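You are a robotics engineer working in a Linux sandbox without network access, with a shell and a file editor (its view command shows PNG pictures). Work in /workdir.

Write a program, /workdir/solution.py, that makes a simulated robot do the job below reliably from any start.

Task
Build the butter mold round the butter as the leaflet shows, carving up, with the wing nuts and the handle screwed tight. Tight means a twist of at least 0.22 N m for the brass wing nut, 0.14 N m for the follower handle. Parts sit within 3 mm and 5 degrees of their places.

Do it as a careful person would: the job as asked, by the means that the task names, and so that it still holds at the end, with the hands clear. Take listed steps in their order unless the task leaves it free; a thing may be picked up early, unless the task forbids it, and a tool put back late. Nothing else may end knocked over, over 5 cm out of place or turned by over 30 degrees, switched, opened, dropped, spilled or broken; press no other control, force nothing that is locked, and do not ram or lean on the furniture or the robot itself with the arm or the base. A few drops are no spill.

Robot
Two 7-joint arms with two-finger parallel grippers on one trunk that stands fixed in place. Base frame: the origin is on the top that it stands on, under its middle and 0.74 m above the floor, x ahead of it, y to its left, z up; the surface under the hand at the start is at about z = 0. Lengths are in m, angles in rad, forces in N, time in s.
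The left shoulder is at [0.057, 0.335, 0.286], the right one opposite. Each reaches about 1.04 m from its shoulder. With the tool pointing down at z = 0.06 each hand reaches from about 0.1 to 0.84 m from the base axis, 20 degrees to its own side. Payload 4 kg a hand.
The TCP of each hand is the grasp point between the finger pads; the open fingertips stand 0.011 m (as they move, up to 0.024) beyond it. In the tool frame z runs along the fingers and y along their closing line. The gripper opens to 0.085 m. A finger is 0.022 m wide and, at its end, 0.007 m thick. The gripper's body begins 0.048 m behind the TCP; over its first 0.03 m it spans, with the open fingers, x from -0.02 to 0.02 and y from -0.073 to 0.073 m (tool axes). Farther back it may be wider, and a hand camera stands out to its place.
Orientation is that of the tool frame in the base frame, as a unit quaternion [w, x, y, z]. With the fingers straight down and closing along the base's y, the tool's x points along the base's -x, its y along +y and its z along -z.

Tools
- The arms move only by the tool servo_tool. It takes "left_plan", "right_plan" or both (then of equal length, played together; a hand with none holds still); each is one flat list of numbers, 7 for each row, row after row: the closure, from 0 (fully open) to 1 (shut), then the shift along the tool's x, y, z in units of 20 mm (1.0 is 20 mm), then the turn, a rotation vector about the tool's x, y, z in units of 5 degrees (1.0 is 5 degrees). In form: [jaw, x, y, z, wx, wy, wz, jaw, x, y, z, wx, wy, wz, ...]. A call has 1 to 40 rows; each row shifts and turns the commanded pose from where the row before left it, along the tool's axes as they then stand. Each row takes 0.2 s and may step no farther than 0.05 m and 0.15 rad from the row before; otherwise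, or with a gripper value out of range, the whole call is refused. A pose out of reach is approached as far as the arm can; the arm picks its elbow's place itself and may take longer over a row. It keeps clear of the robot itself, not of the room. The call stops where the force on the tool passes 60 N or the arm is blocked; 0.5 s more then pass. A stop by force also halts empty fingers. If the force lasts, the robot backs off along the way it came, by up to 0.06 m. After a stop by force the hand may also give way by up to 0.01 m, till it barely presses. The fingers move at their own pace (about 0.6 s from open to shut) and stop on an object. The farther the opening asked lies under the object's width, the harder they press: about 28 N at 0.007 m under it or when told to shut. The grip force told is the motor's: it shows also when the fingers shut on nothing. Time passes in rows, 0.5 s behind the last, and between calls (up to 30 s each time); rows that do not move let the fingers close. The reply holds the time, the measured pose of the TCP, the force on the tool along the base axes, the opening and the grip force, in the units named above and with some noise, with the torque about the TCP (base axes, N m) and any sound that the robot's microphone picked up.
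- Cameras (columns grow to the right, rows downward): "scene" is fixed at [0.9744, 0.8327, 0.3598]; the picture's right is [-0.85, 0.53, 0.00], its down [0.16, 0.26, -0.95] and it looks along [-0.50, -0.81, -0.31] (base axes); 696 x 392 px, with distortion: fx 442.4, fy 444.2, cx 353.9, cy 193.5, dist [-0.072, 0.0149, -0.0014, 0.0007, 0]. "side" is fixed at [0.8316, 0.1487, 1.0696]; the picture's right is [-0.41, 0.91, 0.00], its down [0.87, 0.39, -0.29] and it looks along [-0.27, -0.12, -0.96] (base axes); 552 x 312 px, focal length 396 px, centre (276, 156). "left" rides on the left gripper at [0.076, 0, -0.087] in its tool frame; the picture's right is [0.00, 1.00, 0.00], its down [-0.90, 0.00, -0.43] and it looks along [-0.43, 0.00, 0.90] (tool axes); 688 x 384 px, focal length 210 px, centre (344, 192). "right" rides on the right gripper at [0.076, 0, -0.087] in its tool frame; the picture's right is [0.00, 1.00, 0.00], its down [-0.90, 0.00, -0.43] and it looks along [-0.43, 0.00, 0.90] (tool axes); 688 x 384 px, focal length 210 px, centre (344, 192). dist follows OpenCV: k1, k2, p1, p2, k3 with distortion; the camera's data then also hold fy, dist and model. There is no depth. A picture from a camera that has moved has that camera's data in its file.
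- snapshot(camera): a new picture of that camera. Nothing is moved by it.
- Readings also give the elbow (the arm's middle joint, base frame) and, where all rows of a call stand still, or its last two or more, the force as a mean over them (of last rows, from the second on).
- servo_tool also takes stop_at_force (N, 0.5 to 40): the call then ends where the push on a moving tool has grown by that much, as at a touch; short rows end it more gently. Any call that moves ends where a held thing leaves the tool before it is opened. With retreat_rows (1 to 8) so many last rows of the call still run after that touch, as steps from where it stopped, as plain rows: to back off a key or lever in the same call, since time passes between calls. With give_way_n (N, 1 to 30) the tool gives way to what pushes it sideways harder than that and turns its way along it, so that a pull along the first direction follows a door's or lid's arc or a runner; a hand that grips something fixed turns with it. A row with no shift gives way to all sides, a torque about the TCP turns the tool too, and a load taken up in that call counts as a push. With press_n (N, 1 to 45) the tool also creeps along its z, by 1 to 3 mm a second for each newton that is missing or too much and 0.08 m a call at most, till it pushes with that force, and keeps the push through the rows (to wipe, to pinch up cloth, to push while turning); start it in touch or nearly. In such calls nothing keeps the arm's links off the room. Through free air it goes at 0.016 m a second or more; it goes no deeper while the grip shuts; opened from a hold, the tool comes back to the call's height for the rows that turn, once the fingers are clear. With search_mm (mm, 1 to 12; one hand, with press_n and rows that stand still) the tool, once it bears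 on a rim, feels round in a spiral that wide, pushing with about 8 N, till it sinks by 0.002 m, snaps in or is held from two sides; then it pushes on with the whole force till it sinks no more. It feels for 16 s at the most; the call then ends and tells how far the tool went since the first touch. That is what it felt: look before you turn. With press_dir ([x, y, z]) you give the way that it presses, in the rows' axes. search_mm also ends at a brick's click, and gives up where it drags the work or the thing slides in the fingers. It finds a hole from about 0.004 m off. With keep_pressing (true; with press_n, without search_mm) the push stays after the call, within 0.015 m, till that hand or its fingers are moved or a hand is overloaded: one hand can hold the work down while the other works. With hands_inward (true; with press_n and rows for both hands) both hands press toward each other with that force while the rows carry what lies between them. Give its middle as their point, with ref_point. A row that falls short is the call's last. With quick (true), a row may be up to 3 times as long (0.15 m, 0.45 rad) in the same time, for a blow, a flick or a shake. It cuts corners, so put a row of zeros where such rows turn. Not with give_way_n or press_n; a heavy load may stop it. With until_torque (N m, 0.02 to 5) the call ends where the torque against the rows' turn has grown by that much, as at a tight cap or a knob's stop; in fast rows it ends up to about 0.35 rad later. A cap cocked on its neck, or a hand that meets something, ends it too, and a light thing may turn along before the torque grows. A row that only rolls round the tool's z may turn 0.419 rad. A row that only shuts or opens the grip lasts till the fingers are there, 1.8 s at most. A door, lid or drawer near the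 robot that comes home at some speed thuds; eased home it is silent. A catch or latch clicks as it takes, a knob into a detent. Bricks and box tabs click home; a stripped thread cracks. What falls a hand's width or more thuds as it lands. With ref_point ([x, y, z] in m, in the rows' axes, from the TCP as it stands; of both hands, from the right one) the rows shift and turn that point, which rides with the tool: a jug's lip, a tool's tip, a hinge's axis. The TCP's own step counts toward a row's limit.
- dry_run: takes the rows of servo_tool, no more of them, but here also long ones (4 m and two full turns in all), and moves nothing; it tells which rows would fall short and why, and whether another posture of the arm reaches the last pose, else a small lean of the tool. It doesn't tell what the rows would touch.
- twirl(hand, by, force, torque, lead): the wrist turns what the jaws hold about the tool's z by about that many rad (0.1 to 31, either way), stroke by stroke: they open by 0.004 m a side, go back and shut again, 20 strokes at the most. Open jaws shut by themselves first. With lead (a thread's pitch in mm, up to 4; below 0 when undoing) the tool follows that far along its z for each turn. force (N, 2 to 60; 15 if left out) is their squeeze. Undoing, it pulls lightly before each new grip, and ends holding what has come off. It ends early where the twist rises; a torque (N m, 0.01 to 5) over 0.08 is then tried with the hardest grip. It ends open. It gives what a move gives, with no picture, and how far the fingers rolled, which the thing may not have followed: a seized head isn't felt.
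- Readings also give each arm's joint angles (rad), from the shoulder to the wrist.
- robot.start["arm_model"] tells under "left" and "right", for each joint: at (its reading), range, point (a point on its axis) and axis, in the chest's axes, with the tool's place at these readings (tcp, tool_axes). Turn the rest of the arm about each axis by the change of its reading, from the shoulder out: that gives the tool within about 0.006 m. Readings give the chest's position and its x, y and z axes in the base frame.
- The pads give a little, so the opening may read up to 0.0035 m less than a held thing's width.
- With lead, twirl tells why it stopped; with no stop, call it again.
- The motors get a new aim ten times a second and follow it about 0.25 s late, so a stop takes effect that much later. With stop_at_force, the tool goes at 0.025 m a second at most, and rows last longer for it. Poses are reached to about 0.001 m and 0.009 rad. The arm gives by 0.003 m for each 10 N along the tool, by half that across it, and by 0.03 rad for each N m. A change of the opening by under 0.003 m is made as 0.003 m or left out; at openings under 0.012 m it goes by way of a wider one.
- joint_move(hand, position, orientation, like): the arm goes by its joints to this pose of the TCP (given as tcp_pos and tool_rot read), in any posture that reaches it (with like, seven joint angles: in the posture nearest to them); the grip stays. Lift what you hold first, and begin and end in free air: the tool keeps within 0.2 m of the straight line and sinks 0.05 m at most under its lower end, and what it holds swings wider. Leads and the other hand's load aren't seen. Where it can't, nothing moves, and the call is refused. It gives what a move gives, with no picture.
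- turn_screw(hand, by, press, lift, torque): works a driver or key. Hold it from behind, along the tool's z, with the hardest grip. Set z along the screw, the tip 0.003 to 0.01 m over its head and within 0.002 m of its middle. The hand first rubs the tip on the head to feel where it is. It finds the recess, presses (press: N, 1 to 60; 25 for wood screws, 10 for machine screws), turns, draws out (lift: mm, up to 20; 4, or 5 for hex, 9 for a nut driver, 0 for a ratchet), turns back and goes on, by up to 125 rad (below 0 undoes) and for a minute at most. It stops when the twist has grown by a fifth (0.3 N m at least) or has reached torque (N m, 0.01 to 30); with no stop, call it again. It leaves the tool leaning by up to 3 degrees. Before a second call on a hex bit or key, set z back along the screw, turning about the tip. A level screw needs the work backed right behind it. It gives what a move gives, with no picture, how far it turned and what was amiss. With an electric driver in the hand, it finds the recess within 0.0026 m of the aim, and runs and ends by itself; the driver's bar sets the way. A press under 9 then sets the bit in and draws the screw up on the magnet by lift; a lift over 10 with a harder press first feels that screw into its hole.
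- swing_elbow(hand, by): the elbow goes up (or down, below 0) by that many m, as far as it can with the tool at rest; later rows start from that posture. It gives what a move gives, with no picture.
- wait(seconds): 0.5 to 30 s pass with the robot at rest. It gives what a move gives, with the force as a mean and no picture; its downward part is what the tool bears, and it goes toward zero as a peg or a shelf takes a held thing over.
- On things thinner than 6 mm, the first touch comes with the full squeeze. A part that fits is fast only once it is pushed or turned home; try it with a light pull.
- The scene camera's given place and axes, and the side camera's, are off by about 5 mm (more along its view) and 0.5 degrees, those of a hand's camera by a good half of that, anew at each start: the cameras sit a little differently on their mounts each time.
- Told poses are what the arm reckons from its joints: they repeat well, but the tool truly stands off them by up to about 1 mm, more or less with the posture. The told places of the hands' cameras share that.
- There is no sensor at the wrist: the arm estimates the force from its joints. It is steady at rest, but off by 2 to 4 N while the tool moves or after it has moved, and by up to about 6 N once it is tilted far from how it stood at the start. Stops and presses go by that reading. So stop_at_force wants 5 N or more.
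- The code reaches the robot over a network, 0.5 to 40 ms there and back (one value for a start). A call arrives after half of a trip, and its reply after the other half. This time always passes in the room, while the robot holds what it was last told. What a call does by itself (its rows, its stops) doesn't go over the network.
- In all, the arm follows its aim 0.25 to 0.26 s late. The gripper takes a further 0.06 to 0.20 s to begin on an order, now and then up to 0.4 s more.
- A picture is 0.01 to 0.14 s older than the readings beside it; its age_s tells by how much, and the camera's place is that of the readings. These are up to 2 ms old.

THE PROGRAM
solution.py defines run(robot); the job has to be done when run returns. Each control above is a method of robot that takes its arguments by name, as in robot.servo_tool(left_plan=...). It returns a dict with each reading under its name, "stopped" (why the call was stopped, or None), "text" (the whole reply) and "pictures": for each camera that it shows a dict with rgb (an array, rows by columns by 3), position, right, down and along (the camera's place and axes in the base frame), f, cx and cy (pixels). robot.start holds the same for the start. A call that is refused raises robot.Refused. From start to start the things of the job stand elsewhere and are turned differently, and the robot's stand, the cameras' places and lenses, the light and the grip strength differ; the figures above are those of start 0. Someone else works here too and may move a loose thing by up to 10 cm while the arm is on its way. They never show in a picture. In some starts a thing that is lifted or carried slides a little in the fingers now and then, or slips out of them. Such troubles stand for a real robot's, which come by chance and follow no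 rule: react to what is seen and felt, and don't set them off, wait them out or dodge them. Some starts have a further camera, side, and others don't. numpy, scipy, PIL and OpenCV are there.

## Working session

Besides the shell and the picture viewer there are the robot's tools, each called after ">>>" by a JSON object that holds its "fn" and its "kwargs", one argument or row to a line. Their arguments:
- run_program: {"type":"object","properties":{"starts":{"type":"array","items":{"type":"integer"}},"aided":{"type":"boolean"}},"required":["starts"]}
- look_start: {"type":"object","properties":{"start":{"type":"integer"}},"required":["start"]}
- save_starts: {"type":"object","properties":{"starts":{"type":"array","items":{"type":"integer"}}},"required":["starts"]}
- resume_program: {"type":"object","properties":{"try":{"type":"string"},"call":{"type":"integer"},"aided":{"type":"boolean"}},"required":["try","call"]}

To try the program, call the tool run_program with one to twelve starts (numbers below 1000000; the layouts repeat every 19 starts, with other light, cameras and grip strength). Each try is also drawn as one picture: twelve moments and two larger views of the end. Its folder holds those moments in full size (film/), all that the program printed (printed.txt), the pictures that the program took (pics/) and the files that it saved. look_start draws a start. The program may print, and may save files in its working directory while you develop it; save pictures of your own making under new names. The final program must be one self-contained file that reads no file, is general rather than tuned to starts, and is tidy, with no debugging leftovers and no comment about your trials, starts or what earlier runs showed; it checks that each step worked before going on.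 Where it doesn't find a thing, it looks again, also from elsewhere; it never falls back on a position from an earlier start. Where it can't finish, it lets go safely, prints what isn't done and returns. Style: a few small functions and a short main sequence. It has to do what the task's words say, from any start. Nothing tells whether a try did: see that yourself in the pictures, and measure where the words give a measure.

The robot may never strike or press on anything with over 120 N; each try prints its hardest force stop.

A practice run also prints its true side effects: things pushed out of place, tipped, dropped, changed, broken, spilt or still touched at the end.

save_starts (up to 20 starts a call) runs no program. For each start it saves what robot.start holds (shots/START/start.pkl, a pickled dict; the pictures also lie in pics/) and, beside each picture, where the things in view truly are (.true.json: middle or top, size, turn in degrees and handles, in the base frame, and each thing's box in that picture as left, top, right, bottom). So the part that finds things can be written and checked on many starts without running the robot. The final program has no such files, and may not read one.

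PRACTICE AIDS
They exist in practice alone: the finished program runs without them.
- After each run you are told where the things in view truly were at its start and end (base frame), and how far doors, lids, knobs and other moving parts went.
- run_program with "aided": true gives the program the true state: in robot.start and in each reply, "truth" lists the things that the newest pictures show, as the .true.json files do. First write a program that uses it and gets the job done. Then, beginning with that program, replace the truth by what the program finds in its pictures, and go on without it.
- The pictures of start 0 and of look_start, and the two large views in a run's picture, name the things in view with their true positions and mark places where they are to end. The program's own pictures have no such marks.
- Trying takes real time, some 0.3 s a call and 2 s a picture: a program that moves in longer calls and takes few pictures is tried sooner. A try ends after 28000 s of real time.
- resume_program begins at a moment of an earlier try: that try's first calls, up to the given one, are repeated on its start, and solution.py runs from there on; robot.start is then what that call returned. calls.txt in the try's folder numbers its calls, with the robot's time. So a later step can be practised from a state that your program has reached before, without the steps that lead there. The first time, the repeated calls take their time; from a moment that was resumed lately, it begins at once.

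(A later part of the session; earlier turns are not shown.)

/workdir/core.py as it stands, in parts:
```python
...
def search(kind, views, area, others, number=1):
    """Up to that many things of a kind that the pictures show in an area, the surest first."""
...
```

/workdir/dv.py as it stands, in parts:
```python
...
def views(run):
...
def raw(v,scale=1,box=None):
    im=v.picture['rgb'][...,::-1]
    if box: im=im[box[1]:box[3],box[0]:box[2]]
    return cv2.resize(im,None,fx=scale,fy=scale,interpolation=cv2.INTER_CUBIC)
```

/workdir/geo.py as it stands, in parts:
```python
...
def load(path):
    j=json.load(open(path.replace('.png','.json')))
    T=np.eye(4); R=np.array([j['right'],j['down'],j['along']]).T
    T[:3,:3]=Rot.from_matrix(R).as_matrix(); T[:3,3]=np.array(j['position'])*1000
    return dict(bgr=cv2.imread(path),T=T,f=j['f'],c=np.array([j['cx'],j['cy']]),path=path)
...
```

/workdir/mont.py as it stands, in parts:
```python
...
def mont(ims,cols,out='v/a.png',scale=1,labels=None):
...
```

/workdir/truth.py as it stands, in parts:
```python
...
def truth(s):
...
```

```bash
cd /workdir && cat src/e_steps.py exp.py dev.py mk.py build.py
```

```text
# ---------------------------------------------------------------- picking and placing

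class Grip:
    """A way to hold a part: the tool's pose in the part's frame and the width between the pads."""

    def __init__(self, width, tip_height, yaw=0., x=0., tilt=0.):
        self.width, self.open = width, min(width + 12, 85)
        self.pose = tool_at(x, 0, tip_height, yaw, tilt) @ frame(z=-finger_reach(width))


def grips(kind):
    """The ways to hold an upright part from above, the better ones first."""
    width, tip_height, yaw, offsets = {
        "plate": (56, 3, 0, (25, -25, 35, -35)),
        "butter": (51.5, 30, 0, (0, 12, -12, 24, -24)),
        "side board": (12, 73, 0, (0,)),
        "end board": (65, 58, 90, (0,)),
        "yoke": (18, 19, 0, (0,)),
        "wing nut": (4, 11, 0, (0,)),
        "follower": (56, 8, 0, (0,)),
        "handle": (32, 31, 0, (0,)),
    }[kind]
    return [Grip(width, tip_height, yaw + turn, x) for x in offsets for turn in (0, 180)]


def ease(bench, arm, thing, pose, grip):
    """How well the hand has room round the part at a pose, and the wrist room to turn."""
    tool = pose @ grip.pose
    room = min(bench.clearance(tool, opening, thing) for opening in (grip.width, grip.open))
    return min(room, 4) - ramp(abs(arm.wrist_angle(tool)), 90, 180)


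def both_ways(thing, seat):
    return [seat] if thing.kind == "side board" else [seat, seat @ frame(yaw=180)]


def pick(bench, arm, thing, grip):
    """Looks at the part on the way down, takes it and lifts it."""
    arm.set_opening(85)
    views = [bench.look_from(arm, raised(thing.pose @ grip.pose, 130))]
    thing.pose = fit(thing, views, bench.things, LOOSE).pose
    arm.set_opening(grip.open)
    arm.move(raised(thing.pose @ grip.pose, 45))
    views.append(arm.look())
    thing.pose = fit(thing, views, bench.things, LOOSE).pose
    log("pick", thing.kind, to_twist(thing.pose), agreement(thing, views[:1], bench.things), agreement(thing, views[1:], bench.things))
    tool = thing.pose @ grip.pose
    if arm.feel_to(raised(tool, 35), tool) > 2.5:
        raise Trouble(f"the fingers met something at the {thing.kind}")
    arm.work_fingers(grip.width - 8)
    if abs(arm.opening - grip.width + 1) > 4:
        raise Trouble(f"the fingers did not close on the {thing.kind}")
    slip = to_twist(inv(arm.tool) @ thing.pose @ grip.pose) * (1, 0, 1, 0, 1, 0)
    arm.held, arm.grip = thing, from_twist(slip) @ inv(grip.pose)
    arm.move(raised(arm.aim, 40))


def line_up(bench, arm, seat_of, height):
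    """Hovers with the held part that high over its seat and measures both in one picture."""
    arm.travel(raised(seat_of(), height) @ inv(arm.grip), bench.headroom)
    view = arm.look()
    before, was = arm.grip, bench.base.pose
    bench.refit_mold(view)
    bench.refit_held(arm, view)
    log("line up", to_twist(arm.grip @ inv(before)), to_twist(inv(was) @ bench.base.pose), agreement(arm.held, [view], bench.things), agreement(bench.base, [view], bench.things))


def insert(bench, arm, seat_of, entry, release=0.):
    """Lowers the held part from the height at which it enters its seat to that at which it is let go."""
    line_up(bench, arm, seat_of, entry + 12)
    tool = seat_of() @ inv(arm.grip)
    arm.settle(raised(tool, entry + 3), apply(seat_of(), (0, 0, entry + 3)))
    gap = arm.feel_to(arm.aim @ frame(z=entry + 4 - release))
    log("gap", gap)
    if gap > 3:
        arm.play([arm.aim] * 2, press_n=8, search_mm=3)
        arm.aim = arm.tool
        log("searched", to_twist(inv(tool) @ arm.tool))


def let_go(bench, arm, grip, seat):
    arm.work_fingers(grip.open)
    thing, arm.held = arm.held, None
    arm.move(raised(arm.aim, 60))
    thing.pose = seat
    bench.loose.remove(thing)
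    bench.mold.append(thing)
    view = arm.look()
    bench.refit_mold(view)
    seat = thing.pose
    thing.pose = fit(thing, [view], bench.things, PLACED).pose
    log("placed", thing.kind, to_twist(inv(seat) @ thing.pose), agreement(thing, [view], bench.things))


def put(bench, kind, seat, entry, release=0.):
    thing = next(t for t in bench.loose if t.kind == kind)
    arm = bench.arms[int(thing.pose[1, 3] < bench.base.pose[1, 3])]
    options = [(grip, way) for grip in grips(kind) for way in both_ways(thing, seat)]
    scores = [ease(bench, arm, thing, thing.pose, grip) + ease(bench, arm, thing, raised(bench.base.pose @ way, release), grip) - .01 * i
              for i, (grip, way) in enumerate(options)]
    log("options", np.array(scores))
    grip, way = options[np.argmax(scores)]
    pick(bench, arm, thing, grip)
    insert(bench, arm, lambda: bench.base.pose @ way, entry, release)
    let_go(bench, arm, grip, bench.base.pose @ way)


STEPS = [
    lambda bench: bench.take_stock(),
    lambda bench: put(bench, "plate", frame(z=30), 7),
    lambda bench: put(bench, "butter", frame(z=42), 0),
    lambda bench: put(bench, "side board", frame(0, -35, 16), 14, 7.5),
    lambda bench: put(bench, "side board", frame(0, 35, 16, 180), 14, 7.5),
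    lambda bench: put(bench, "end board", frame(66.7, 0, 30, 90), 70, 14),
    lambda bench: put(bench, "end board", frame(-66.7, 0, 30, 90), 70, 14),
    lambda bench: put(bench, "yoke", frame(STUD_X, 0, 84, 90), 24),
    lambda bench: put(bench, "yoke", frame(-STUD_X, 0, 84, 90), 24),
]
def twist(arm):
    samples = [arm.read("torque")[2]]
    for _ in range(4):
        arm.play([arm.aim @ frame(yaw=-2), arm.aim])
        samples.append(arm.read("torque")[2])
    log("   twist", np.array(samples), np.mean(samples), arm.opening)
    return np.mean(samples)

def turn(arm, axis, lead, end, **options):
    begin = wrap(to_twist(inv(axis) @ arm.aim)[5] - 120) + 120
    angles = np.linspace(begin, end, int(abs(end - begin) / 23) + 2)
    done = arm.play([axis @ frame(z=2.5 + lead * angle / 360, yaw=angle) for angle in angles], **options)
    return end if done else wrap(to_twist(inv(axis) @ arm.aim)[5] - 120) + 120

def screw_tight(arm, grip, lead, wanted, clear):
    start = arm.aim
    for stroke in range(24):
        axis, angle = start @ frame(z=lead * stroke / 2), 0
        arm.set_opening(0); arm.play([axis] * 3)
        while angle < 180:
            angle = turn(arm, axis, lead, 180, until_torque=.6 * wanted)
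            log("stroke", stroke, angle, arm.tool[:3, 3] - start[:3, 3], arm.read("force"), arm.read("torque"), arm.opening)
            if arm.reading["stopped"]:
                angle = turn(arm, axis, lead, angle + 3)
                for _ in range(6):
                    torque = twist(arm)
                    if torque > wanted: return more(arm, axis, lead, angle)
                    if torque < .1: break
                    angle = turn(arm, axis, lead, angle + min(20, 5 + (wanted - torque) / .006))
        arm.set_opening(clear)
        end = axis @ frame(z=lead / 2)
        arm.play([end @ frame(yaw=a) for a in (angle, angle, *np.linspace(angle, 0, int(angle / 23) + 2))])
        arm.aim = raised(arm.aim, .7 * (arm.tool[2, 3] - arm.aim[2, 3]))
    raise Trouble("not tight")

def screw_on(bench, kind, where, entry, wanted, lead):
    thing = [t for t in bench.loose if t.kind == kind and t.upright][0]
    arm = bench.arms[0]
    if kind == "handle": thing.pose = frame(*thing.pose[:3, 3], yaw=180)
    grip = max(grips(kind), key=lambda g: ease(bench, arm, thing, thing.pose, g))
    pick(bench, arm, thing, grip)
    def seat_of():
        p = where()
        tool = tool_at(*p[:3, 3], arm.outward(p) + 170 + 90)
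        return frame(*p[:3, 3], yaw=heading((tool @ inv(grip.pose))[:, 0]))
    line_up(bench, arm, seat_of, entry + 12)
    tool = seat_of() @ inv(arm.grip)
    arm.settle(raised(tool, entry + 3), apply(seat_of(), (0, 0, entry + 3)))
    log("gap", arm.feel_to(arm.aim @ frame(z=entry + 3)))
    screw_tight(arm, grip, lead, wanted, 50 if kind == "wing nut" else 42)
    grip.open = 50
    let_go(bench, arm, grip, arm.tool @ arm.grip)

def stand_up(bench, kind, spot):
    thing = [t for t in bench.loose if t.kind == kind and not t.upright][0]
    arm = bench.arms[0]
    up = thing.pose[:3, 2]
    yaw = heading(up) + 180
    width, at, tilt, low = (36, 14.5, 10, 7) if kind == "wing nut" else (32, 37, 30, 8)
    def tool_for():
        yaw = heading(thing.pose[:3, 2]) + 180
        point = apply(thing.pose, (0, 0, at))
        if kind == "wing nut":
            return tool_at(*point[:2], 4, yaw) @ frame(3.5) @ DOWN @ frame(pitch=-tilt) @ DOWN @ frame(-11, 0, -finger_reach(width + 12))
        return tool_at(*point, yaw, tilt) @ frame(0, 0, low - finger_reach(width))
    arm.set_opening(85)
    views = [bench.look_from(arm, raised(tool_at(*thing.middle, yaw), 130))]
    prior = np.array([30, 30, 3, 8, 8, 20])
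    thing.pose = fit(thing, views, bench.things, prior).pose
    arm.set_opening(width + 12)
    arm.move(raised(tool_for(), 50))
    views.append(arm.look())
    thing.pose = fit(thing, views, bench.things, prior).pose
    tool = tool_for()
    log("lying", thing.middle, thing.pose[:3, :3].ravel(), agreement(thing, views[:1], bench.things), agreement(thing, views[1:], bench.things), bench.clearance(tool, width, thing), bench.clearance(tool, width + 12, thing), arm.wrist_angle(tool), arm.read("joint angles"))
    if kind == "wing nut":
        log("gap", arm.feel_to(raised(tool, 25), raised(tool, -3)) - 3)
        arm.move(raised(arm.aim, 1.5))
    else: log("gap", arm.feel_to(raised(tool, 25), tool))
    arm.work_fingers(width - 8)
    log("width", arm.opening, arm.read("force"))
    arm.held, arm.grip = thing, inv(arm.tool) @ thing.pose
    arm.move(raised(arm.aim, 40))
    arm.look()
    now = arm.aim @ arm.grip
    down = tool_at(*spot, 4, 90, max(-60, tilt - np.degrees(np.arccos(now[2, 2]))))
    down[:2, 3] += spot - (down @ arm.grip)[:2, 3]
    down[2, 3] += 4 - apply(down @ arm.grip, thing.shape.points)[:, 2].min()
    log("down", tool_numbers(down), bench.clearance(down, width + 12, thing), to_twist(down @ arm.grip))
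    arm.travel(raised(down, 15), 60)
    log(arm.read("joint angles"), arm.read("force"), to_twist(inv(raised(down, 15)) @ arm.tool))
    arm.look()
    log("gap", arm.feel_to(raised(down, -3)) - 3)
    thing.pose = arm.tool @ arm.grip
    arm.work_fingers(width + 14)
    arm.held = None
    arm.move(arm.aim @ frame(z=-25), raised(arm.aim @ frame(z=-35), 40))
    arm.look()
    thing.pose = frame(*thing.pose[:2, 3], 4, heading(thing.pose[:3, 0]))

STEPS += [
  lambda b: put(b, "follower", frame(z=94), 6),
  lambda b: stand_up(b, "handle", (590, 200)),
  lambda b: screw_on(b, "handle", lambda: b.built("follower")[0].pose @ frame(z=16), 10, .24, 1),
]

def more(arm, axis, lead, angle):
    for k in range(14):
        angle = turn(arm, axis, lead, angle + 8); log(angle); twist(arm)
        log([l for l in open("texts.log").read().split("\n")[-200:] if "crack" in l or "sound" in l][:2])
# ---------------------------------------------------------------- DEV ONLY
import pickle, base64, traceback, zlib
np.set_printoptions(precision=2, suppress=True, linewidth=220)
_N = [0]; _VIEWS = []; _B = [None]
def log(*a):
    with open("log.txt", "a") as f:
        print(_N[0], *[round(float(x), 2) if isinstance(x, (float, np.floating)) else x for x in a], file=f)
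class _Robot:
    def __init__(s, r): s.r = r; s.start = r.start; s.Refused = r.Refused
    def __getattr__(s, name):
        def f(**k):
            out = getattr(s.r, name)(**k); _N[0] += 1
            side = k.get("hand") or ("left" if "left_plan" in k else "right" if "right_plan" in k else None)
            with open("calls.log", "a") as fh:
                print(_N[0], name, {a: (len(b) // 7 if "plan" in a else b) for a, b in k.items()}, file=fh, end=" ")
                if side and side + "_tcp_pos" in out:
                    print("p", np.array(out[side + "_tcp_pos"]) * 1000, "F", out[side + "_force"], "T", out[side + "_torque"], "w", round(out[side + "_grip_width"] * 1000, 1), out[side + "_finger_force"],
                          "q7", out[side + "_joint angles"][6], "STOP " + str(out["stopped"]) if out["stopped"] else "", file=fh, end="")
                print(file=fh)
            with open("texts.log", "a") as fh: print("==", _N[0], name, "\n", out.get("text"), file=fh)
            return out
        return f
def _state(b):
    return dict(n=_N[0], arms=[{k: v for k, v in vars(a).items() if k not in ("robot", "reading", "held")} | {"held": b.things.index(a.held) if a.held else None} for a in b.arms],
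                loose=[dict(vars(t)) for t in b.loose], mold=[dict(vars(t)) for t in b.mold], rest={k: v for k, v in vars(b).items() if k not in ("arms", "loose", "mold")})
def _thing(d):
    t = Thing(d["kind"], d["pose"]); vars(t).update(d); return t
def _restore(b, st):
    b.loose, b.mold = [list(map(_thing, st[k])) for k in ("loose", "mold")]; vars(b).update(st["rest"]); _N[0] = st["n"]
    for a, d in zip(b.arms, st["arms"]):
        vars(a).update(d); a.held = None if d["held"] is None else b.things[d["held"]]
_look = Arm.look
def _logged_look(self):
    v = _look(self)
    pic = dict(v.picture); pic["rgb"] = cv2.imencode(".png", pic["rgb"])[1]
    with open("views.pkl", "ab") as f: pickle.dump(dict(n=_N[0], side=self.side, picture=pic, tool=v.tool, opening=self.opening, state=_state(_B[0])), f)
    return v
Arm.look = _logged_look
RESUME = None
def run(robot):
    robot = _Robot(robot)
    if "pictures" not in robot.start or "left" not in robot.start["pictures"] or RESUME:
        robot.start = dict(robot.start); robot.start["pictures"] = {s: dict(position=np.zeros(3), right=[1, 0, 0], down=[0, 1, 0], along=[0, 0, 1]) for s in ("left", "right")}
        if "left_tcp_pos" not in robot.start: robot.start.update({k: v for k, v in robot.r.wait(seconds=.5).items() if k != "pictures"}); extra = 1
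        else: extra = 0
    bench = _B[0] = Bench(robot); first = 0
    if RESUME:
        first, st = pickle.loads(zlib.decompress(base64.b64decode(RESUME))); _restore(bench, st); _N[0] += extra
    try:
        for i in range(first, min(len(STEPS), LAST)):
            log("STEP", i); pickle.dump((i, _state(bench)), open(f"state{i}.pkl", "wb"))
            STEPS[i](bench)
        log("STEP", i + 1); pickle.dump((i + 1, _state(bench)), open(f"state{i + 1}.pkl", "wb"))
    except Exception as e:
        log(traceback.format_exc()); print("FAILED", repr(e))
LAST = 99
"""mk.py [run step] [LAST=n] [extra.py]: dev build; with run+step embeds that state for resume_program."""
import sys,subprocess,base64,zlib,pickle
args=sys.argv[1:];extra=[a for a in args if a.endswith('.py')];sets=[a for a in args if '=' in a];pos=[a for a in args if a not in extra+sets]
subprocess.run([sys.executable,'build.py','dev.py']+extra)
with open('solution.py','a') as f:
    for s in sets: f.write('\n'+s+'\n')
    if pos:
        raw=open(f'runs/{pos[0]}/state{pos[1]}.pkl','rb').read()
        f.write('\nRESUME=%r\n'%base64.b64encode(zlib.compress(raw)));print('resume at call',pickle.loads(raw)[1]['n'])
import py_compile;py_compile.compile('solution.py',doraise=True)
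import glob,sys
parts=sorted(glob.glob('src/[a-z]_*.py'))
s='\n\n'.join(open(p).read().rstrip()+'\n' for p in parts)
open('core.py','w').write(s)
for extra in sys.argv[1:]:
    if extra!='final': s+='\n\n'+open(extra).read()
open('solution.py','w').write(s)
print(len(s.splitlines()),'lines')
```

```bash
cd /workdir && cat dv.py ds.py t_search.py truth.py mont.py && ls runs && ls runs/008_start1 && cat runs/008_start1/log.txt
```

```text
import pickle,cv2,numpy as np
from core import *
from mont import mont
from ds import draw
np.set_printoptions(precision=2,suppress=True,linewidth=200)
class Cam: pass
def thing(d):
    t=Thing(d['kind'],d['pose']);vars(t).update(d);return t
def views(run):
    out={}
    with open(f'runs/{run}/views.pkl','rb') as f:
        while True:
            try: e=pickle.load(f)
            except EOFError: break
            st=e['state'];c=Cam();vars(c).update(st['arms'][e['side']=='right'])
            pic=e['picture'];pic['rgb']=cv2.imdecode(pic['rgb'],1)
            v=View(pic,e['tool'],e['opening'],c);v.mold=[thing(d) for d in st['mold']];v.loose=[thing(d) for d in st['loose']];v.things=v.mold+v.loose
            v.held=None if c.held is None else v.things[c.held];v.side=e['side'];v.n=e['n'];v.opening=e['opening'];out[e['n']]=v
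    return out
def raw(v,scale=1,box=None):
    im=v.picture['rgb'][...,::-1]
    if box: im=im[box[1]:box[3],box[0]:box[2]]
    return cv2.resize(im,None,fx=scale,fy=scale,interpolation=cv2.INTER_CUBIC)
import pickle,glob,numpy as np,cv2,time
from core import *
from mont import mont
np.set_printoptions(precision=2,suppress=True,linewidth=200)
class Cam: pass
NAMES={'mold base':'base','carved plate':'plate','butter block':'butter','brass wing nut':'wing nut','follower board':'follower','follower handle':'handle','enamel tray':'tray'}
def loadset(run):
    log=pickle.load(open(run+'/log.pkl','rb'))[:16];cams={};V=[]
    def told(e):
        j=e['pic'];T=np.eye(4);T[:3,:3]=Rotation.from_matrix(np.array([j['right'],j['down'],j['along']]).T).as_matrix();T[:3,3]=j['position']*1000;return T
    for e in log:
        tool=np.eye(4);tool[:3,:3]=e['R'];tool[:3,3]=e['t']
        if e['hand'] not in cams:
            c=cams[e['hand']]=Cam();c.mount=inv(tool)@told(e);c.told=c.mount.copy();c.table_hue=26
        c=cams[e['hand']];tool[:3,:3]=(told(e)@inv(c.told))[:3,:3]
        v=View(e['pic'],tool,e['w']*1000,c);v.tag=e['tag'];v.hand=e['hand'];V.append(v)
    return V,cams
def draw(v,things,scale=2,crop=None,others=None):
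    im=cv2.resize(v.picture['rgb'][...,::-1],None,fx=scale,fy=scale,interpolation=cv2.INTER_CUBIC);U=[]
    for t in things:
        P,u,n,o=visible_edges(v,t,others or things)
        if not len(P): continue
        e,c=edge_offsets(v,u,n,2);U.append(u)
        for a,b,k in zip(u,e,c): cv2.circle(im,tuple(((a+.5)*scale).astype(int)),1,(255,0,0) if abs(b)<.8 and k>12 else (0,0,255),-1)
    if crop and U:
        u=np.vstack(U);lo=(np.maximum(u.min(0)-crop,0)*scale).astype(int);hi=((u.max(0)+crop)*scale).astype(int);im=im[lo[1]:hi[1],lo[0]:hi[0]]
    return im
import sys
from ds import *
from truth import truth
import core
def tr(s):
    out=[]
    for t in truth(s):
        k=NAMES.get(t['name'],t['name'])
        if k in SHAPES: out.append((k,np.array(t['centre'])*1000,t['yaw'],t['tilt']))
    return out
def report(things,s):
    T=tr(s)
    for t in things:
        c=[(np.linalg.norm(t.middle-p),p,y,ti) for k,p,y,ti in T if k==t.kind]
        d,p,y,ti=min(c,key=lambda a:a[0])
        if d>4 and t.kind!='tray' or t.score<.5: print('   %-10s'%t.kind,'score %.2f'%t.score,'mid',t.middle.round(1),'err',(t.middle-p).round(1),'yaw %.1f'%heading(t.pose[:,0]),y,'tilt %.1f'%np.degrees(np.arccos(t.pose[2,2])),ti,'BAD' if d>4 else '')
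    for k in SHAPES:
        if sum(t.kind==k for t in things)!=sum(t[0]==k for t in T): print('   MISSING',k)
if __name__=='__main__':
  for s in map(int,sys.argv[1:]):
    V,cams=loadset(f'runs/007_start{s}')
    for h in cams: cams[h].table_hue=table_hue([v for v in V if v.hand==h])
    t0=time.process_time()
    print('start',s,{h:round(cams[h].table_hue,1) for h in cams})
    base=search('base',[V[i] for i in (0,4)],(380,640,-150,150),[])[0]
    print('  base',base.score,base.middle,time.process_time()-t0)
    for h,vs in (('left',V[8:12]),('right',V[12:16])):
        calibrate(cams[h],base,vs);print('  cal',h,to_twist(cams[h].told),to_twist(cams[h].mount))
    things=[base]
    for kind,n,side in (('tray',1,1),('tray',1,-1),('side board',2,-1),('butter',1,-1),('end board',2,-1),('plate',1,1),('follower',1,1),('yoke',2,1),('handle',1,1),('wing nut',2,1)):
        t1=time.process_time()
        vs=V[:4] if side>0 else V[4:8]
        things+=search(kind,vs,(300,720,60,580) if side>0 else (300,720,-560,-60),things,n)
    print(time.process_time()-t0);report(things,s)
    pickle.dump([(t.kind,t.pose) for t in things],open(f'v/things{s}.pkl','wb'))
    mont([draw(v,things,1.5) for v in V[:8:2]],2)
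import json,glob
def truth(s):
    out=[]
    for c in ['side','scene','left','right']:
        try: d=json.load(open(f'shots/{s}/pics/000_{c}.true.json'))
        except: continue
        for t in d['things']:
            if not any(o['name']==t['name'] and o['centre']==t['centre'] for o in out): out.append(t)
    return sorted(out,key=lambda t:t['name'])
import cv2,numpy as np,glob,sys
def mont(ims,cols,out='v/a.png',scale=1,labels=None):
    ims=[cv2.resize(i,None,fx=scale,fy=scale,interpolation=cv2.INTER_CUBIC if scale>1 else cv2.INTER_AREA) if scale!=1 else i.copy() for i in ims]
    if labels:
        for i,l in zip(ims,labels): cv2.putText(i,str(l),(4,16),0,.55,(0,255,255),2)
    h=max(i.shape[0] for i in ims); w=max(i.shape[1] for i in ims)
    ims=[np.pad(i,((0,h-i.shape[0]),(0,w-i.shape[1]),(0,0))) for i in ims]
    while len(ims)%cols: ims.append(ims[0]*0)
    cv2.imwrite(out,np.vstack([np.hstack(ims[i:i+cols]) for i in range(0,len(ims),cols)]))
002_start0
003_start0
004_start0
005_start0
006_start0
007_start1
007_start10
007_start2
007_start3
007_start4
007_start5
007_start6
007_start7
007_start8
007_start9
008_start1
009_start1
010_start1
011_start1
012_start1
013_start1
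014_start1
015_start1
016_start1
calls.log
calls.txt
film
film.png
log.txt
pics
printed.txt
solution.py
state0.pkl
state1.pkl
state2.pkl
state3.pkl
state4.pkl
state5.pkl
state6.pkl
state7.pkl
state8.pkl
state9.pkl
texts.log
views.pkl
0 STEP 0
51 STEP 1
51 options [6.69 7.17 6.79 6.33 6.69 7.13 6.68 6.18 6.6  7.09 6.73 6.28 6.61 7.05 6.58 6.08]
57 pick plate [385.06 174.78  12.44  -0.09  -0.16  90.15] 1.0 0.99
63 line up [-0.27  0.27  0.07 -0.02  0.18 -0.05] [-0.29  0.44  0.3   0.01 -0.    0.24] 0.93 0.96
68 gap 1.34
72 placed plate [ 0.43 -0.51  0.32 -0.04  0.02  0.22] 0.99
72 STEP 2
72 options [7.44 7.9  7.98 7.5  7.38 7.84 7.94 7.47 7.38 7.83 7.9  7.41 7.27 7.75 7.86 7.4  7.33 7.77 7.82 7.32]
79 pick butter [ 568.76 -346.72    2.68    1.12   -1.74   90.43] 0.75 0.84
85 line up [ 0.07  1.57 -0.26  0.04 -0.82  0.23] [-0.44  0.4  -0.12  0.01 -0.01 -0.13] 0.59 0.93
89 gap 0.62
93 placed butter [1.53 2.02 0.37 0.02 0.04 0.47] 0.67
93 STEP 3
93 options [6.11 6.69]
99 pick side board [ 423.23 -346.76    4.93    0.37   -0.33   90.43] 0.83 0.9
105 line up [-0.84  0.12 -0.65  0.04  1.53 -0.3 ] [ 0.04 -0.17  0.35  0.   -0.02 -0.01] 0.72 0.87
110 gap 2.81
114 placed side board [ 1.42  0.46  0.19  0.17 -0.03  0.29] 0.83
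114 STEP 4
114 options [6.6  6.24]
120 pick side board [ 365.71 -348.98    5.79    0.66    2.36   90.3 ] 0.88 0.79
126 line up [-0.21  0.03  0.86 -0.    0.08 -0.1 ] [-0.19  0.82 -0.13 -0.    0.   -0.11] 0.68 0.91
131 gap 7.03
132 searched [-4.37  1.21 -4.24  0.11  0.9  -0.3 ]
136 placed side board [-0.49  0.53  0.24  0.01  0.02  0.28] 0.71
136 STEP 5
136 options [5.91 5.39 4.38 4.88]
142 pick end board [ 489.21 -409.49    5.2    -4.68   -2.08   90.78] 0.85 0.71
148 line up [ 0.17 -0.09  0.25  0.06 -1.65 -0.08] [ 0.54 -0.21  0.29  0.    0.    0.07] 0.54 0.73
153 gap -0.94
157 placed end board [ 0.15 -0.26 -0.24  0.31  0.01 -0.21] 0.76
157 STEP 6
157 options [5.95 5.52 4.69 5.1 ]
163 pick end board [ 488.13 -283.79    4.44   -1.15   -5.52   89.23] 0.79 0.68
169 line up [ 0.36  0.06 -0.06 -0.04 -1.03  0.04] [5.52 0.79 0.28 0.   0.   0.1 ] 0.45 0.84
174 gap 36.97
175 searched [ -1.09  -0.93 -44.21  -1.43   0.53   1.27]
179 placed end board [-1.02  3.44  0.51 -0.13 -0.09  1.39] 0.72
179 STEP 7
179 options [6.62 6.13 6.92 7.38]
186 pick yoke [425.42 281.92   4.46   0.66  -0.53   0.14] 0.92 0.92
192 line up [ 0.13  0.25  3.89  0.01  0.2  -0.05] [-4.6   0.25 -0.28 -0.   -0.    0.04] 0.77 0.75
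195 gap 1.66
199 placed yoke [ 0.21  0.7  -0.22  0.01  0.01  0.11] 0.92
199 STEP 8
199 options [6.64 6.03 5.76 6.34]
205 pick yoke [442.02 366.18   2.81  -2.9    2.15 108.57] 0.97 0.96
211 line up [ 0.27  0.22  0.83  0.01 -0.61 -0.13] [-0.43 -0.08  0.25  0.01 -0.    0.22] 0.81 0.85
216 gap 0.65
220 placed yoke [-0.51  0.34 -0.4   0.01  0.01  0.55] 0.81
220 STEP 9
```

```bash
cd /workdir && python - <<'E'
from truth import truth
import numpy as np
for s in range(19):
    t=truth(s)
    print(s, t if s<1 else '')
E
ls shots/1 shots/1/pics; ls start0/pics
```

```text
0 [{'name': 'brass wing nut', 'centre': [0.63, 0.195, 0.014], 'size': [0.036, 0.016, 0.02], 'yaw': 90.0, 'tilt': 0, 'foot_top_z': [0.004, 0.024], 'box': [317, 207, 330, 214]}, {'name': 'brass wing nut', 'centre': [0.636, 0.327, 0.012], 'size': [0.036, 0.016, 0.02], 'yaw': -114.0, 'tilt': 90, 'foot_top_z': [0.004, 0.02], 'box': [365, 226, 377, 238]}, {'name': 'butter block', 'centre': [0.617, -0.376, 0.03], 'size': [0.11, 0.052, 0.052], 'yaw': -109.0, 'tilt': 0, 'foot_top_z': [0.004, 0.056], 'box': [115, 102, 159, 144]}, {'name': 'butter mold leaflet', 'centre': [0.231, -0.043, 0.133], 'size': [0.42, 0.193, 0.265], 'yaw': 95.0, 'tilt': 0, 'foot_top_z': [0.0, 0.265], 'box': [224, 0, 397, 108]}, {'name': 'carved plate', 'centre': [0.435, 0.225, 0.018], 'size': [0.119, 0.056, 0.012], 'yaw': 90.0, 'tilt': 0, 'foot_top_z': [0.012, 0.024], 'box': [336, 134, 384, 169]}, {'name': 'enamel tray', 'centre': [0.535, 0.28, 0.008], 'size': [0.28, 0.3, 0.016], 'yaw': 90.0, 'tilt': 0, 'foot_top_z': [0.0, 0.016], 'box': [298, 126, 431, 264]}, {'name': 'enamel tray', 'centre': [0.545, -0.303, 0.01], 'size': [0.28, 0.3, 0.02], 'yaw': 87.0, 'tilt': 0, 'foot_top_z': [0.0, 0.02], 'box': [106, 57, 240, 180]}, {'name': 'end board', 'centre':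 [0.547, -0.363, 0.039], 'size': [0.065, 0.012, 0.07], 'yaw': 87.0, 'tilt': 0, 'foot_top_z': [0.004, 0.074], 'box': [138, 92, 166, 114]}, {'name': 'end board', 'centre': [0.553, -0.244, 0.039], 'size': [0.065, 0.012, 0.07], 'yaw': 87.0, 'tilt': 0, 'foot_top_z': [0.004, 0.074], 'box': [176, 109, 202, 131]}, {'name': 'follower board', 'centre': [0.53, 0.225, 0.025], 'size': [0.119, 0.056, 0.026], 'yaw': 90.0, 'tilt': 0, 'foot_top_z': [0.012, 0.038], 'box': [324, 163, 373, 200]}, {'name': 'follower handle', 'centre': [0.499, 0.449, 0.015], 'size': [0.032, 0.032, 0.053], 'yaw': 89.0, 'tilt': 85, 'foot_top_z': [-0.009, 0.039], 'box': [421, 194, 439, 214]}, {'name': 'mold base', 'centre': [0.466, -0.01, 0.062], 'size': [0.21, 0.112, 0.124], 'yaw': -111.0, 'tilt': 0, 'foot_top_z': [0.0, 0.124], 'box': [238, 90, 319, 168]}, {'name': 'side board', 'centre': [0.435, -0.298, 0.046], 'size': [0.184, 0.012, 0.084], 'yaw': 87.0, 'tilt': 0, 'foot_top_z': [0.004, 0.088], 'box': [159, 59, 221, 98]}, {'name': 'side board', 'centre': [0.49, -0.301, 0.046], 'size': [0.184, 0.012, 0.084], 'yaw': 87.0, 'tilt': 0, 'foot_top_z': [0.004, 0.088], 'box': [148, 72, 212, 114]}, {'name': 'yoke', 'centre': [0.475, 0.332, 0.02], 'size': [0.018, 0.112, 0.032], 'yaw': 90.0, 'tilt': 0, 'foot_top_z': [0.004, 0.036], 'box': [381, 158, 404, 199]}, {'name': 'yoke', 'centre': [0.649, 0.438, 0.016], 'size': [0.018, 0.112, 0.032], 'yaw': 68.0, 'tilt': 0, 'foot_top_z': [0.0, 0.032], 'box': [390, 237, 427, 274]}]
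1 
2 
3 
4 
5 
6 
7 
8 
9 
10 
11 
12 
13 
14 
15 
16 
17 
18 
shots/1:
pics
start.pkl

shots/1/pics:
000_left.json
000_left.png
000_left.true.json
000_right.json
000_right.png
000_right.true.json
000_scene.json
000_scene.png
000_scene.true.json
000_side.json
000_side.png
000_side.true.json
000_left.json
000_left.png
000_right.json
000_right.png
000_scene.json
000_scene.png
000_side.json
000_side.png
```

```bash
cd /workdir && python - <<'E'
from truth import truth
import numpy as np
for s in range(19):
    T=truth(s)
    def f(t): return '(%d,%d,%d y%d t%d)'%(*(np.array(t['centre'])*1000),t['yaw'],t['tilt'])
    g=lambda n:' '.join(f(t) for t in T if t['name']==n)
    tr=[t for t in T if t['name']=='enamel tray' and t['centre'][1]>0]
    print(s,'B',g('mold base'),'T',f(tr[0]) if tr else '', 'N',g('brass wing nut'),'H',g('follower handle'),'Y',g('yoke'))
    o=[t['name']+f(t) for t in T if t['name'] not in ('mold base','enamel tray','brass wing nut','follower handle','yoke','side board','end board','butter block','carved plate','follower board','butter mold leaflet')]
    if o: print('   ',o)
E
```

```text
0 B (466,-10,62 y-111 t0) T (535,280,8 y90 t0) N (630,195,14 y90 t0) (636,327,12 y-114 t90) H (499,449,15 y89 t85) Y (475,332,20 y90 t0) (649,438,16 y68 t0)
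1 B (490,-17,62 y179 t0) T (485,230,8 y90 t0) N (580,145,14 y90 t0) (548,235,12 y144 t90) H (604,394,15 y19 t85) Y (425,282,20 y90 t0) (442,367,18 y-161 t2)
2 B (428,-68,62 y25 t0) T (485,230,8 y90 t0) N (580,145,14 y90 t0) (542,261,12 y77 t90) H (400,446,15 y-36 t83) Y (407,322,20 y-65 t0) (534,391,18 y41 t2)
3 B (479,4,62 y155 t0) T (535,280,8 y90 t0) N (630,195,14 y90 t0) (629,346,12 y-17 t90) H (533,454,15 y111 t83) Y (475,332,20 y90 t0) (445,449,18 y-174 t2)
4 B (429,-49,62 y-28 t0) T (485,230,8 y90 t0) N (580,145,14 y90 t0) (548,259,11 y-23 t90) H (512,338,19 y-47 t85) Y (407,270,20 y-106 t0) (424,365,18 y-15 t2)
5 B (467,-61,62 y79 t0) T (535,230,8 y90 t0) N (630,145,14 y90 t0) (630,215,14 y90 t0) H (599,271,19 y100 t85) Y (480,343,18 y-152 t2) (573,391,18 y-165 t2)
6 B (491,-12,62 y44 t0) T (548,273,8 y92 t0) N (646,191,14 y92 t0) (597,247,12 y78 t90) H (639,389,19 y165 t85) Y (486,323,20 y92 t0) (478,448,16 y99 t0)
7 B (484,-59,62 y-99 t0) T (554,234,8 y94 t0) N (654,156,14 y94 t0) (644,249,12 y142 t90) H (638,201,19 y-82 t85) Y (490,282,20 y94 t0) (563,377,18 y113 t2)
8 B (510,0,62 y27 t0) T (535,280,8 y90 t0) N (630,195,14 y90 t0) (631,418,15 y-45 t0) H (594,330,19 y48 t85) Y (475,332,20 y90 t0) (516,449,16 y-77 t0)
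9 B (498,-28,62 y-7 t0) T (535,280,8 y90 t0) N (630,195,14 y90 t0) (564,435,8 y164 t90) H (594,281,19 y-61 t85) Y (632,438,18 y25 t2) (481,365,20 y-97 t0)
10 B (431,-39,62 y-152 t0) T (492,229,8 y90 t0) N (587,144,14 y90 t0) (441,280,12 y153 t90) H (404,394,15 y170 t85) Y (545,243,20 y-3 t0) (513,381,18 y-179 t2)
11 B (542,-81,62 y-26 t0) T (535,180,8 y90 t0) N (630,95,14 y90 t0) (511,347,8 y88 t90) H (602,185,19 y68 t85) Y (475,232,20 y90 t0) (595,293,20 y79 t0)
12 B (557,-11,62 y30 t0) T (535,280,8 y90 t0) N (630,195,14 y90 t0) (506,393,12 y-172 t90) H (624,260,19 y0 t85) Y (475,332,20 y90 t0) (565,442,18 y-165 t2)
13 B (458,-10,62 y114 t0) T (535,280,8 y90 t0) N (630,195,14 y90 t0) (597,276,12 y-31 t90) H (626,456,15 y100 t85) Y (475,332,20 y90 t0) (475,382,20 y90 t0)
14 B (459,44,62 y-120 t0) T (535,330,8 y90 t0) N (630,245,14 y90 t0) (577,382,12 y-125 t90) H (523,410,19 y-68 t85) Y (613,500,16 y85 t0) (422,432,18 y70 t2)
15 B (468,31,62 y57 t0) T (485,330,8 y90 t0) N (580,245,14 y90 t0) (582,356,12 y69 t90) H (514,505,15 y79 t83) Y (425,382,20 y90 t0) (425,432,20 y90 t0)
16 B (547,3,62 y-177 t0) T (535,280,8 y90 t0) N (630,195,14 y90 t0) (606,286,12 y-115 t90) H (645,351,19 y0 t85) Y (475,332,20 y90 t0) (643,431,18 y124 t2)
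17 B (486,-75,62 y26 t0) T (535,230,8 y90 t0) N (630,145,14 y90 t0) (632,399,8 y-44 t90) H (648,296,19 y-147 t85) Y (475,282,20 y90 t0) (489,384,18 y-147 t2)
18 B (426,45,62 y170 t0) T (485,280,8 y90 t0) N (580,195,14 y90 t0) (375,399,12 y-23 t90) H (438,393,19 y-6 t85) Y (540,439,18 y0 t2) (595,449,18 y167 t2)
```

View /workdir/start0/pics/000_side.png

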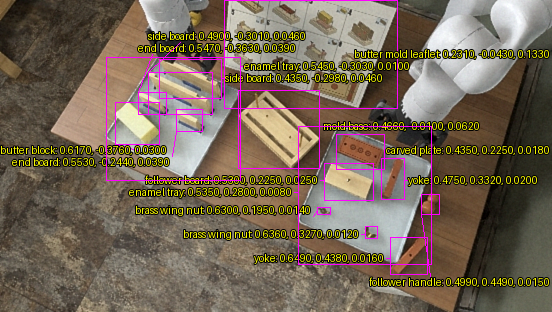

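```bash
cd /workdir && ls shots | tr '\n' ' '; echo; for r in 012 013; do echo == $r; grep -n "twist" runs/${r}_start1/log.txt | tail -8; done; grep -c . runs/01*/calls.log; python - <<'E'
import pickle
s=pickle.load(open('shots/1/start.pkl','rb'))
print([ (j['range']) for j in s['arm_model']['left']['joints']] if 'joints' in s['arm_model']['left'] else s['arm_model']['left'])
E
```

```text
0 1 10 11 12 13 14 15 16 17 18 2 3 4 5 6 7 8 9 
== 012
== 013
15:271    twist [ 0.08 -0.01 -0.05  0.01  0.01] 0.01 3.8
19:283    twist [0.32 0.17 0.08 0.22 0.07] 0.17 3.8
20:288    twist [0.26 0.25 0.24 0.36 0.1 ] 0.24 3.8
21:293    twist [0.37 0.28 0.29 0.09 0.25] 0.26 3.8
22:298    twist [0.53 0.37 0.39 0.17 0.32] 0.36 3.8
runs/010_start1/calls.log:56
runs/011_start1/calls.log:110
runs/012_start1/calls.log:158
runs/013_start1/calls.log:91
runs/014_start1/calls.log:19
runs/015_start1/calls.log:44
runs/016_start1/calls.log:184
{'at': [-0.12427, 0.27594, -0.6634, 1.616, 0.17471, 1.30987, 2.57593], 'range': [[-3.05433, 3.05433], [-2.19911, 2.19911], [-3.05433, 3.05433], [0.03491, 2.53073], [-3.05433, 3.05433], [-2.04204, 2.04204], [-3.05433, 3.05433]], 'point': [[0.06, 0.33, -0.1283], [0.0593, 0.3353, 0.0], [0.1154, 0.3488, 0.2025], [0.1692, 0.3504, 0.4059], [0.3361, 0.237, 0.3532], [0.4223, 0.182, 0.3259], [0.4223, 0.1818, 0.1584]], 'axis': [[0.0, 0.0, -1.0], [-0.124, 0.9923, 0.0], [0.2704, 0.0338, 0.9621], [0.4902, 0.8553, -0.1678], [0.8155, -0.518, -0.258], [0.5362, 0.8441, 0.0001], [0.0001, 0.0001, -1.0]], 'slides': [False, False, False, False, False, False, False], 'tcp': [0.4223, 0.1819, 0.0164], 'tool_axes': [[-1.0, 0.0004, -0.0001], [0.0004, 1.0, 0.0001], [0.0001, 0.0001, -1.0]]}
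```

```bash
cd /workdir && python - <<'E'
from dv import *
V=views('008_start1')
print(sorted(V))
ims=[]
for n in (55,57,72): ims.append(raw(V[n],1.5,(144,20,544,320)))
for n in (77,79,85): ims.append(raw(V[n],1.5,(144,20,544,320)))
mont(ims,3)
E
```

```text
[4, 7, 10, 13, 17, 20, 23, 26, 29, 32, 35, 38, 42, 45, 48, 51, 54, 57, 63, 72, 76, 79, 85, 93, 96, 99, 105, 114, 117, 120, 126, 136, 139, 142, 148, 157, 160, 163, 169, 179, 183, 186, 192, 199, 202, 205, 211, 220]Traceback (most recent call last):
  File "<stdin>", line 5, in <module>
KeyError: 55
```

```bash
cd /workdir && python - <<'E'
from dv import *
V=views('008_start1')
ims=[]
for n in (54,57,72,76,79,85): ims.append(raw(V[n],1.3,(144,20,544,340)))
mont(ims,3)
E
tail -22 runs/013_start1/calls.log | cut -c1-170
```

```text
290 servo_tool {'left_plan': 2} p [405.6 -15.7 152.1] F [0.7, 3.7, 4.8] T [-0.36, -0.31, 0.28] w 3.8 33.2 q7 1.588 
291 servo_tool {'left_plan': 2} p [405.5 -15.7 152.1] F [1.3, 3.4, 4.4] T [-0.27, -0.08, 0.29] w 3.8 33.4 q7 1.588 
292 servo_tool {'left_plan': 2} p [405.5 -15.7 152.1] F [0.4, 2.1, 5.2] T [-0.03, -0.2, 0.09] w 3.8 33.8 q7 1.581 
293 servo_tool {'left_plan': 2} p [405.6 -15.7 152.1] F [0.1, 1.1, 3.2] T [0.08, -0.3, 0.25] w 3.8 33.1 q7 1.585 
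294 servo_tool {'left_plan': 2} p [405.6 -15.7 152.1] F [-1.5, 1.2, 5.2] T [-0.03, 0.05, 0.53] w 4.6 34.1 q7 1.88 
295 servo_tool {'left_plan': 2} p [405.6 -15.8 152. ] F [1.0, 0.7, 6.4] T [-0.05, 0.22, 0.37] w 4.6 32.8 q7 1.883 
296 servo_tool {'left_plan': 2} p [405.6 -15.8 152. ] F [0.2, 1.8, 5.6] T [-0.21, -0.19, 0.39] w 3.8 33.5 q7 1.887 
297 servo_tool {'left_plan': 2} p [405.6 -15.8 152. ] F [0.5, 3.3, 5.6] T [-0.28, -0.02, 0.17] w 3.8 33.1 q7 1.888 
298 servo_tool {'left_plan': 2} p [405.6 -15.9 152. ] F [-1.5, 0.8, 4.4] T [-0.1, -0.37, 0.32] w 3.8 33.4 q7 1.892 
299 servo_tool {'left_plan': 3} p [405.6 -15.9 151.8] F [-1.4, 0.8, 0.8] T [-0.23, -0.31, -0.04] w 50.0 0.1 q7 1.895 
300 servo_tool {'left_plan': 2} p [404.3 -16.  210.4] F [-2.2, -0.6, 0.5] T [0.11, -0.41, 0.08] w 50.0 0.0 q7 1.946 
301 wait {'seconds': 0.5} 
302 snapshot {'camera': 'left'} 
303 servo_tool {'left_plan': 37} p [548.8 234.  141.7] F [-0.3, 0.0, 2.0] T [-0.08, -0.32, 0.06] w 85.1 0.0 q7 -1.587 
304 wait {'seconds': 0.5} 
305 snapshot {'camera': 'left'} 
306 servo_tool {'left_plan': 4} p [553.4 241.7  80.1] F [0.5, 0.1, 0.7] T [0.04, -0.14, 0.0] w 47.9 0.0 q7 -1.229 
307 wait {'seconds': 0.5} 
308 snapshot {'camera': 'left'} 
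309 servo_tool {'left_plan': 2, 'stop_at_force': 6} p [552.1 242.3  30.2] F [-0.3, 1.3, 0.8] T [-0.16, -0.23, 0.16] w 47.9 0.0 q7 -1.271 
310 servo_tool {'left_plan': 3} p [553.5 242.9  33.9] F [0.7, 2.4, 7.8] T [0.22, -0.06, 0.01] w 26.9 5.0 q7 -1.272 
311 servo_tool {'left_plan': 2} p [552.3 241.9  70. ] F [1.0, 0.2, 0.5] T [0.01, -0.05, 0.11] w 28.0 0.1 q7 -1.274 STOP stopped in row 2 (left hand): the held thing left 
```

View /workdir/v/a.png

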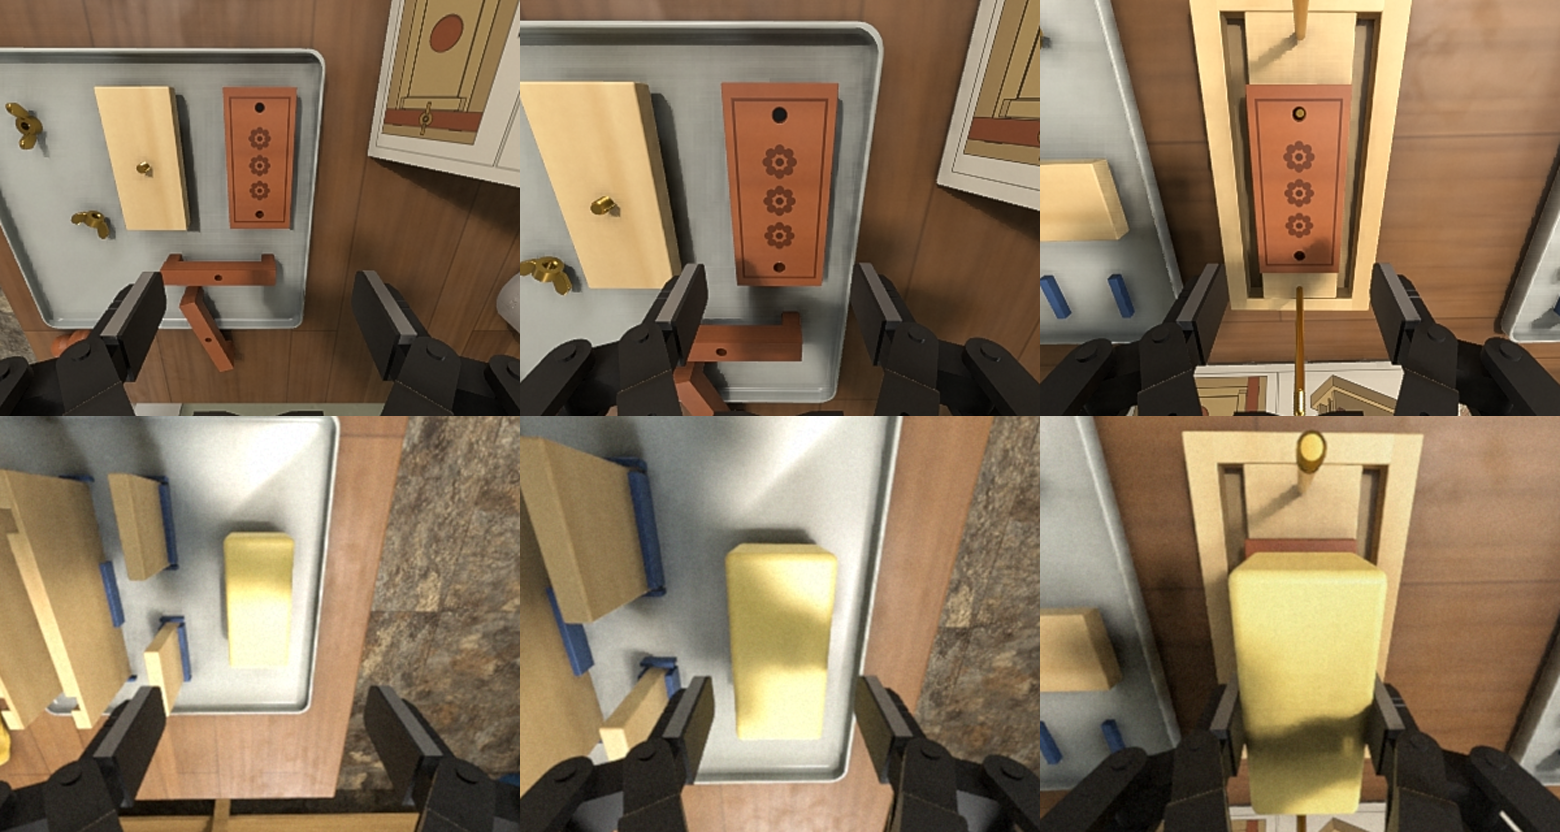

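```bash
cd /workdir && python - <<'E'
import re,glob,numpy as np
D=[]
for f in sorted(glob.glob('runs/0*_start1/calls.log')):
    prev=None
    for l in open(f):
        m=re.search(r"^(\d+) servo_tool (\{.*\}) p \[(.*?)\] F \[(.*?)\] T \[(.*?)\] w (\S+) (\S+) q7 (\S+)",l)
        if not m: continue
        cur=dict(n=int(m[1]),a=m[2],p=np.array(m[3].split(),float),F=np.array(eval(m[4])),T=np.array(eval(m[5])),w=float(m[6]),q=float(m[8]))
        if prev and re.fullmatch(r"\{'\w+': 3\}",cur['a']) and cur['n']==prev['n']+1 and abs(cur['w']-prev['w'])>5 and np.linalg.norm(cur['p']-prev['p'])<1:
            D.append((f[5:8],cur['n'],prev['T'][2],cur['T'][2],cur['T'][2]-prev['T'][2],cur['w']>prev['w']))
        prev=cur
op=[d for d in D if d[5]]
print([(d[0],d[1],d[2],d[3]) for d in op])
cl=np.array([d[2:5] for d in D if not d[5]]);print(len(cl),cl.std(0),np.corrcoef(cl[:,0],cl[:,1])[0,1])
E
```

```text
[('008', 69, np.float64(0.0), np.float64(0.16)), ('008', 90, np.float64(0.02), np.float64(-0.01)), ('008', 111, np.float64(0.19), np.float64(0.13)), ('008', 133, np.float64(0.13), np.float64(0.14)), ('008', 154, np.float64(0.13), np.float64(-0.01)), ('008', 176, np.float64(0.15), np.float64(0.12)), ('008', 196, np.float64(0.07), np.float64(0.06)), ('008', 217, np.float64(0.1), np.float64(0.08)), ('010', 246, np.float64(0.02), np.float64(-0.02)), ('010', 254, np.float64(0.11), np.float64(0.1)), ('010', 260, np.float64(-0.04), np.float64(-0.15)), ('013', 299, np.float64(0.32), np.float64(-0.04)), ('014', 238, np.float64(0.08), np.float64(0.08)), ('016', 238, np.float64(0.08), np.float64(0.08)), ('016', 257, np.float64(0.01), np.float64(0.03)), ('016', 403, np.float64(0.34), np.float64(-0.04))]
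41 [0.07036913 0.07815313 0.07906428] 0.4371767450420461
```

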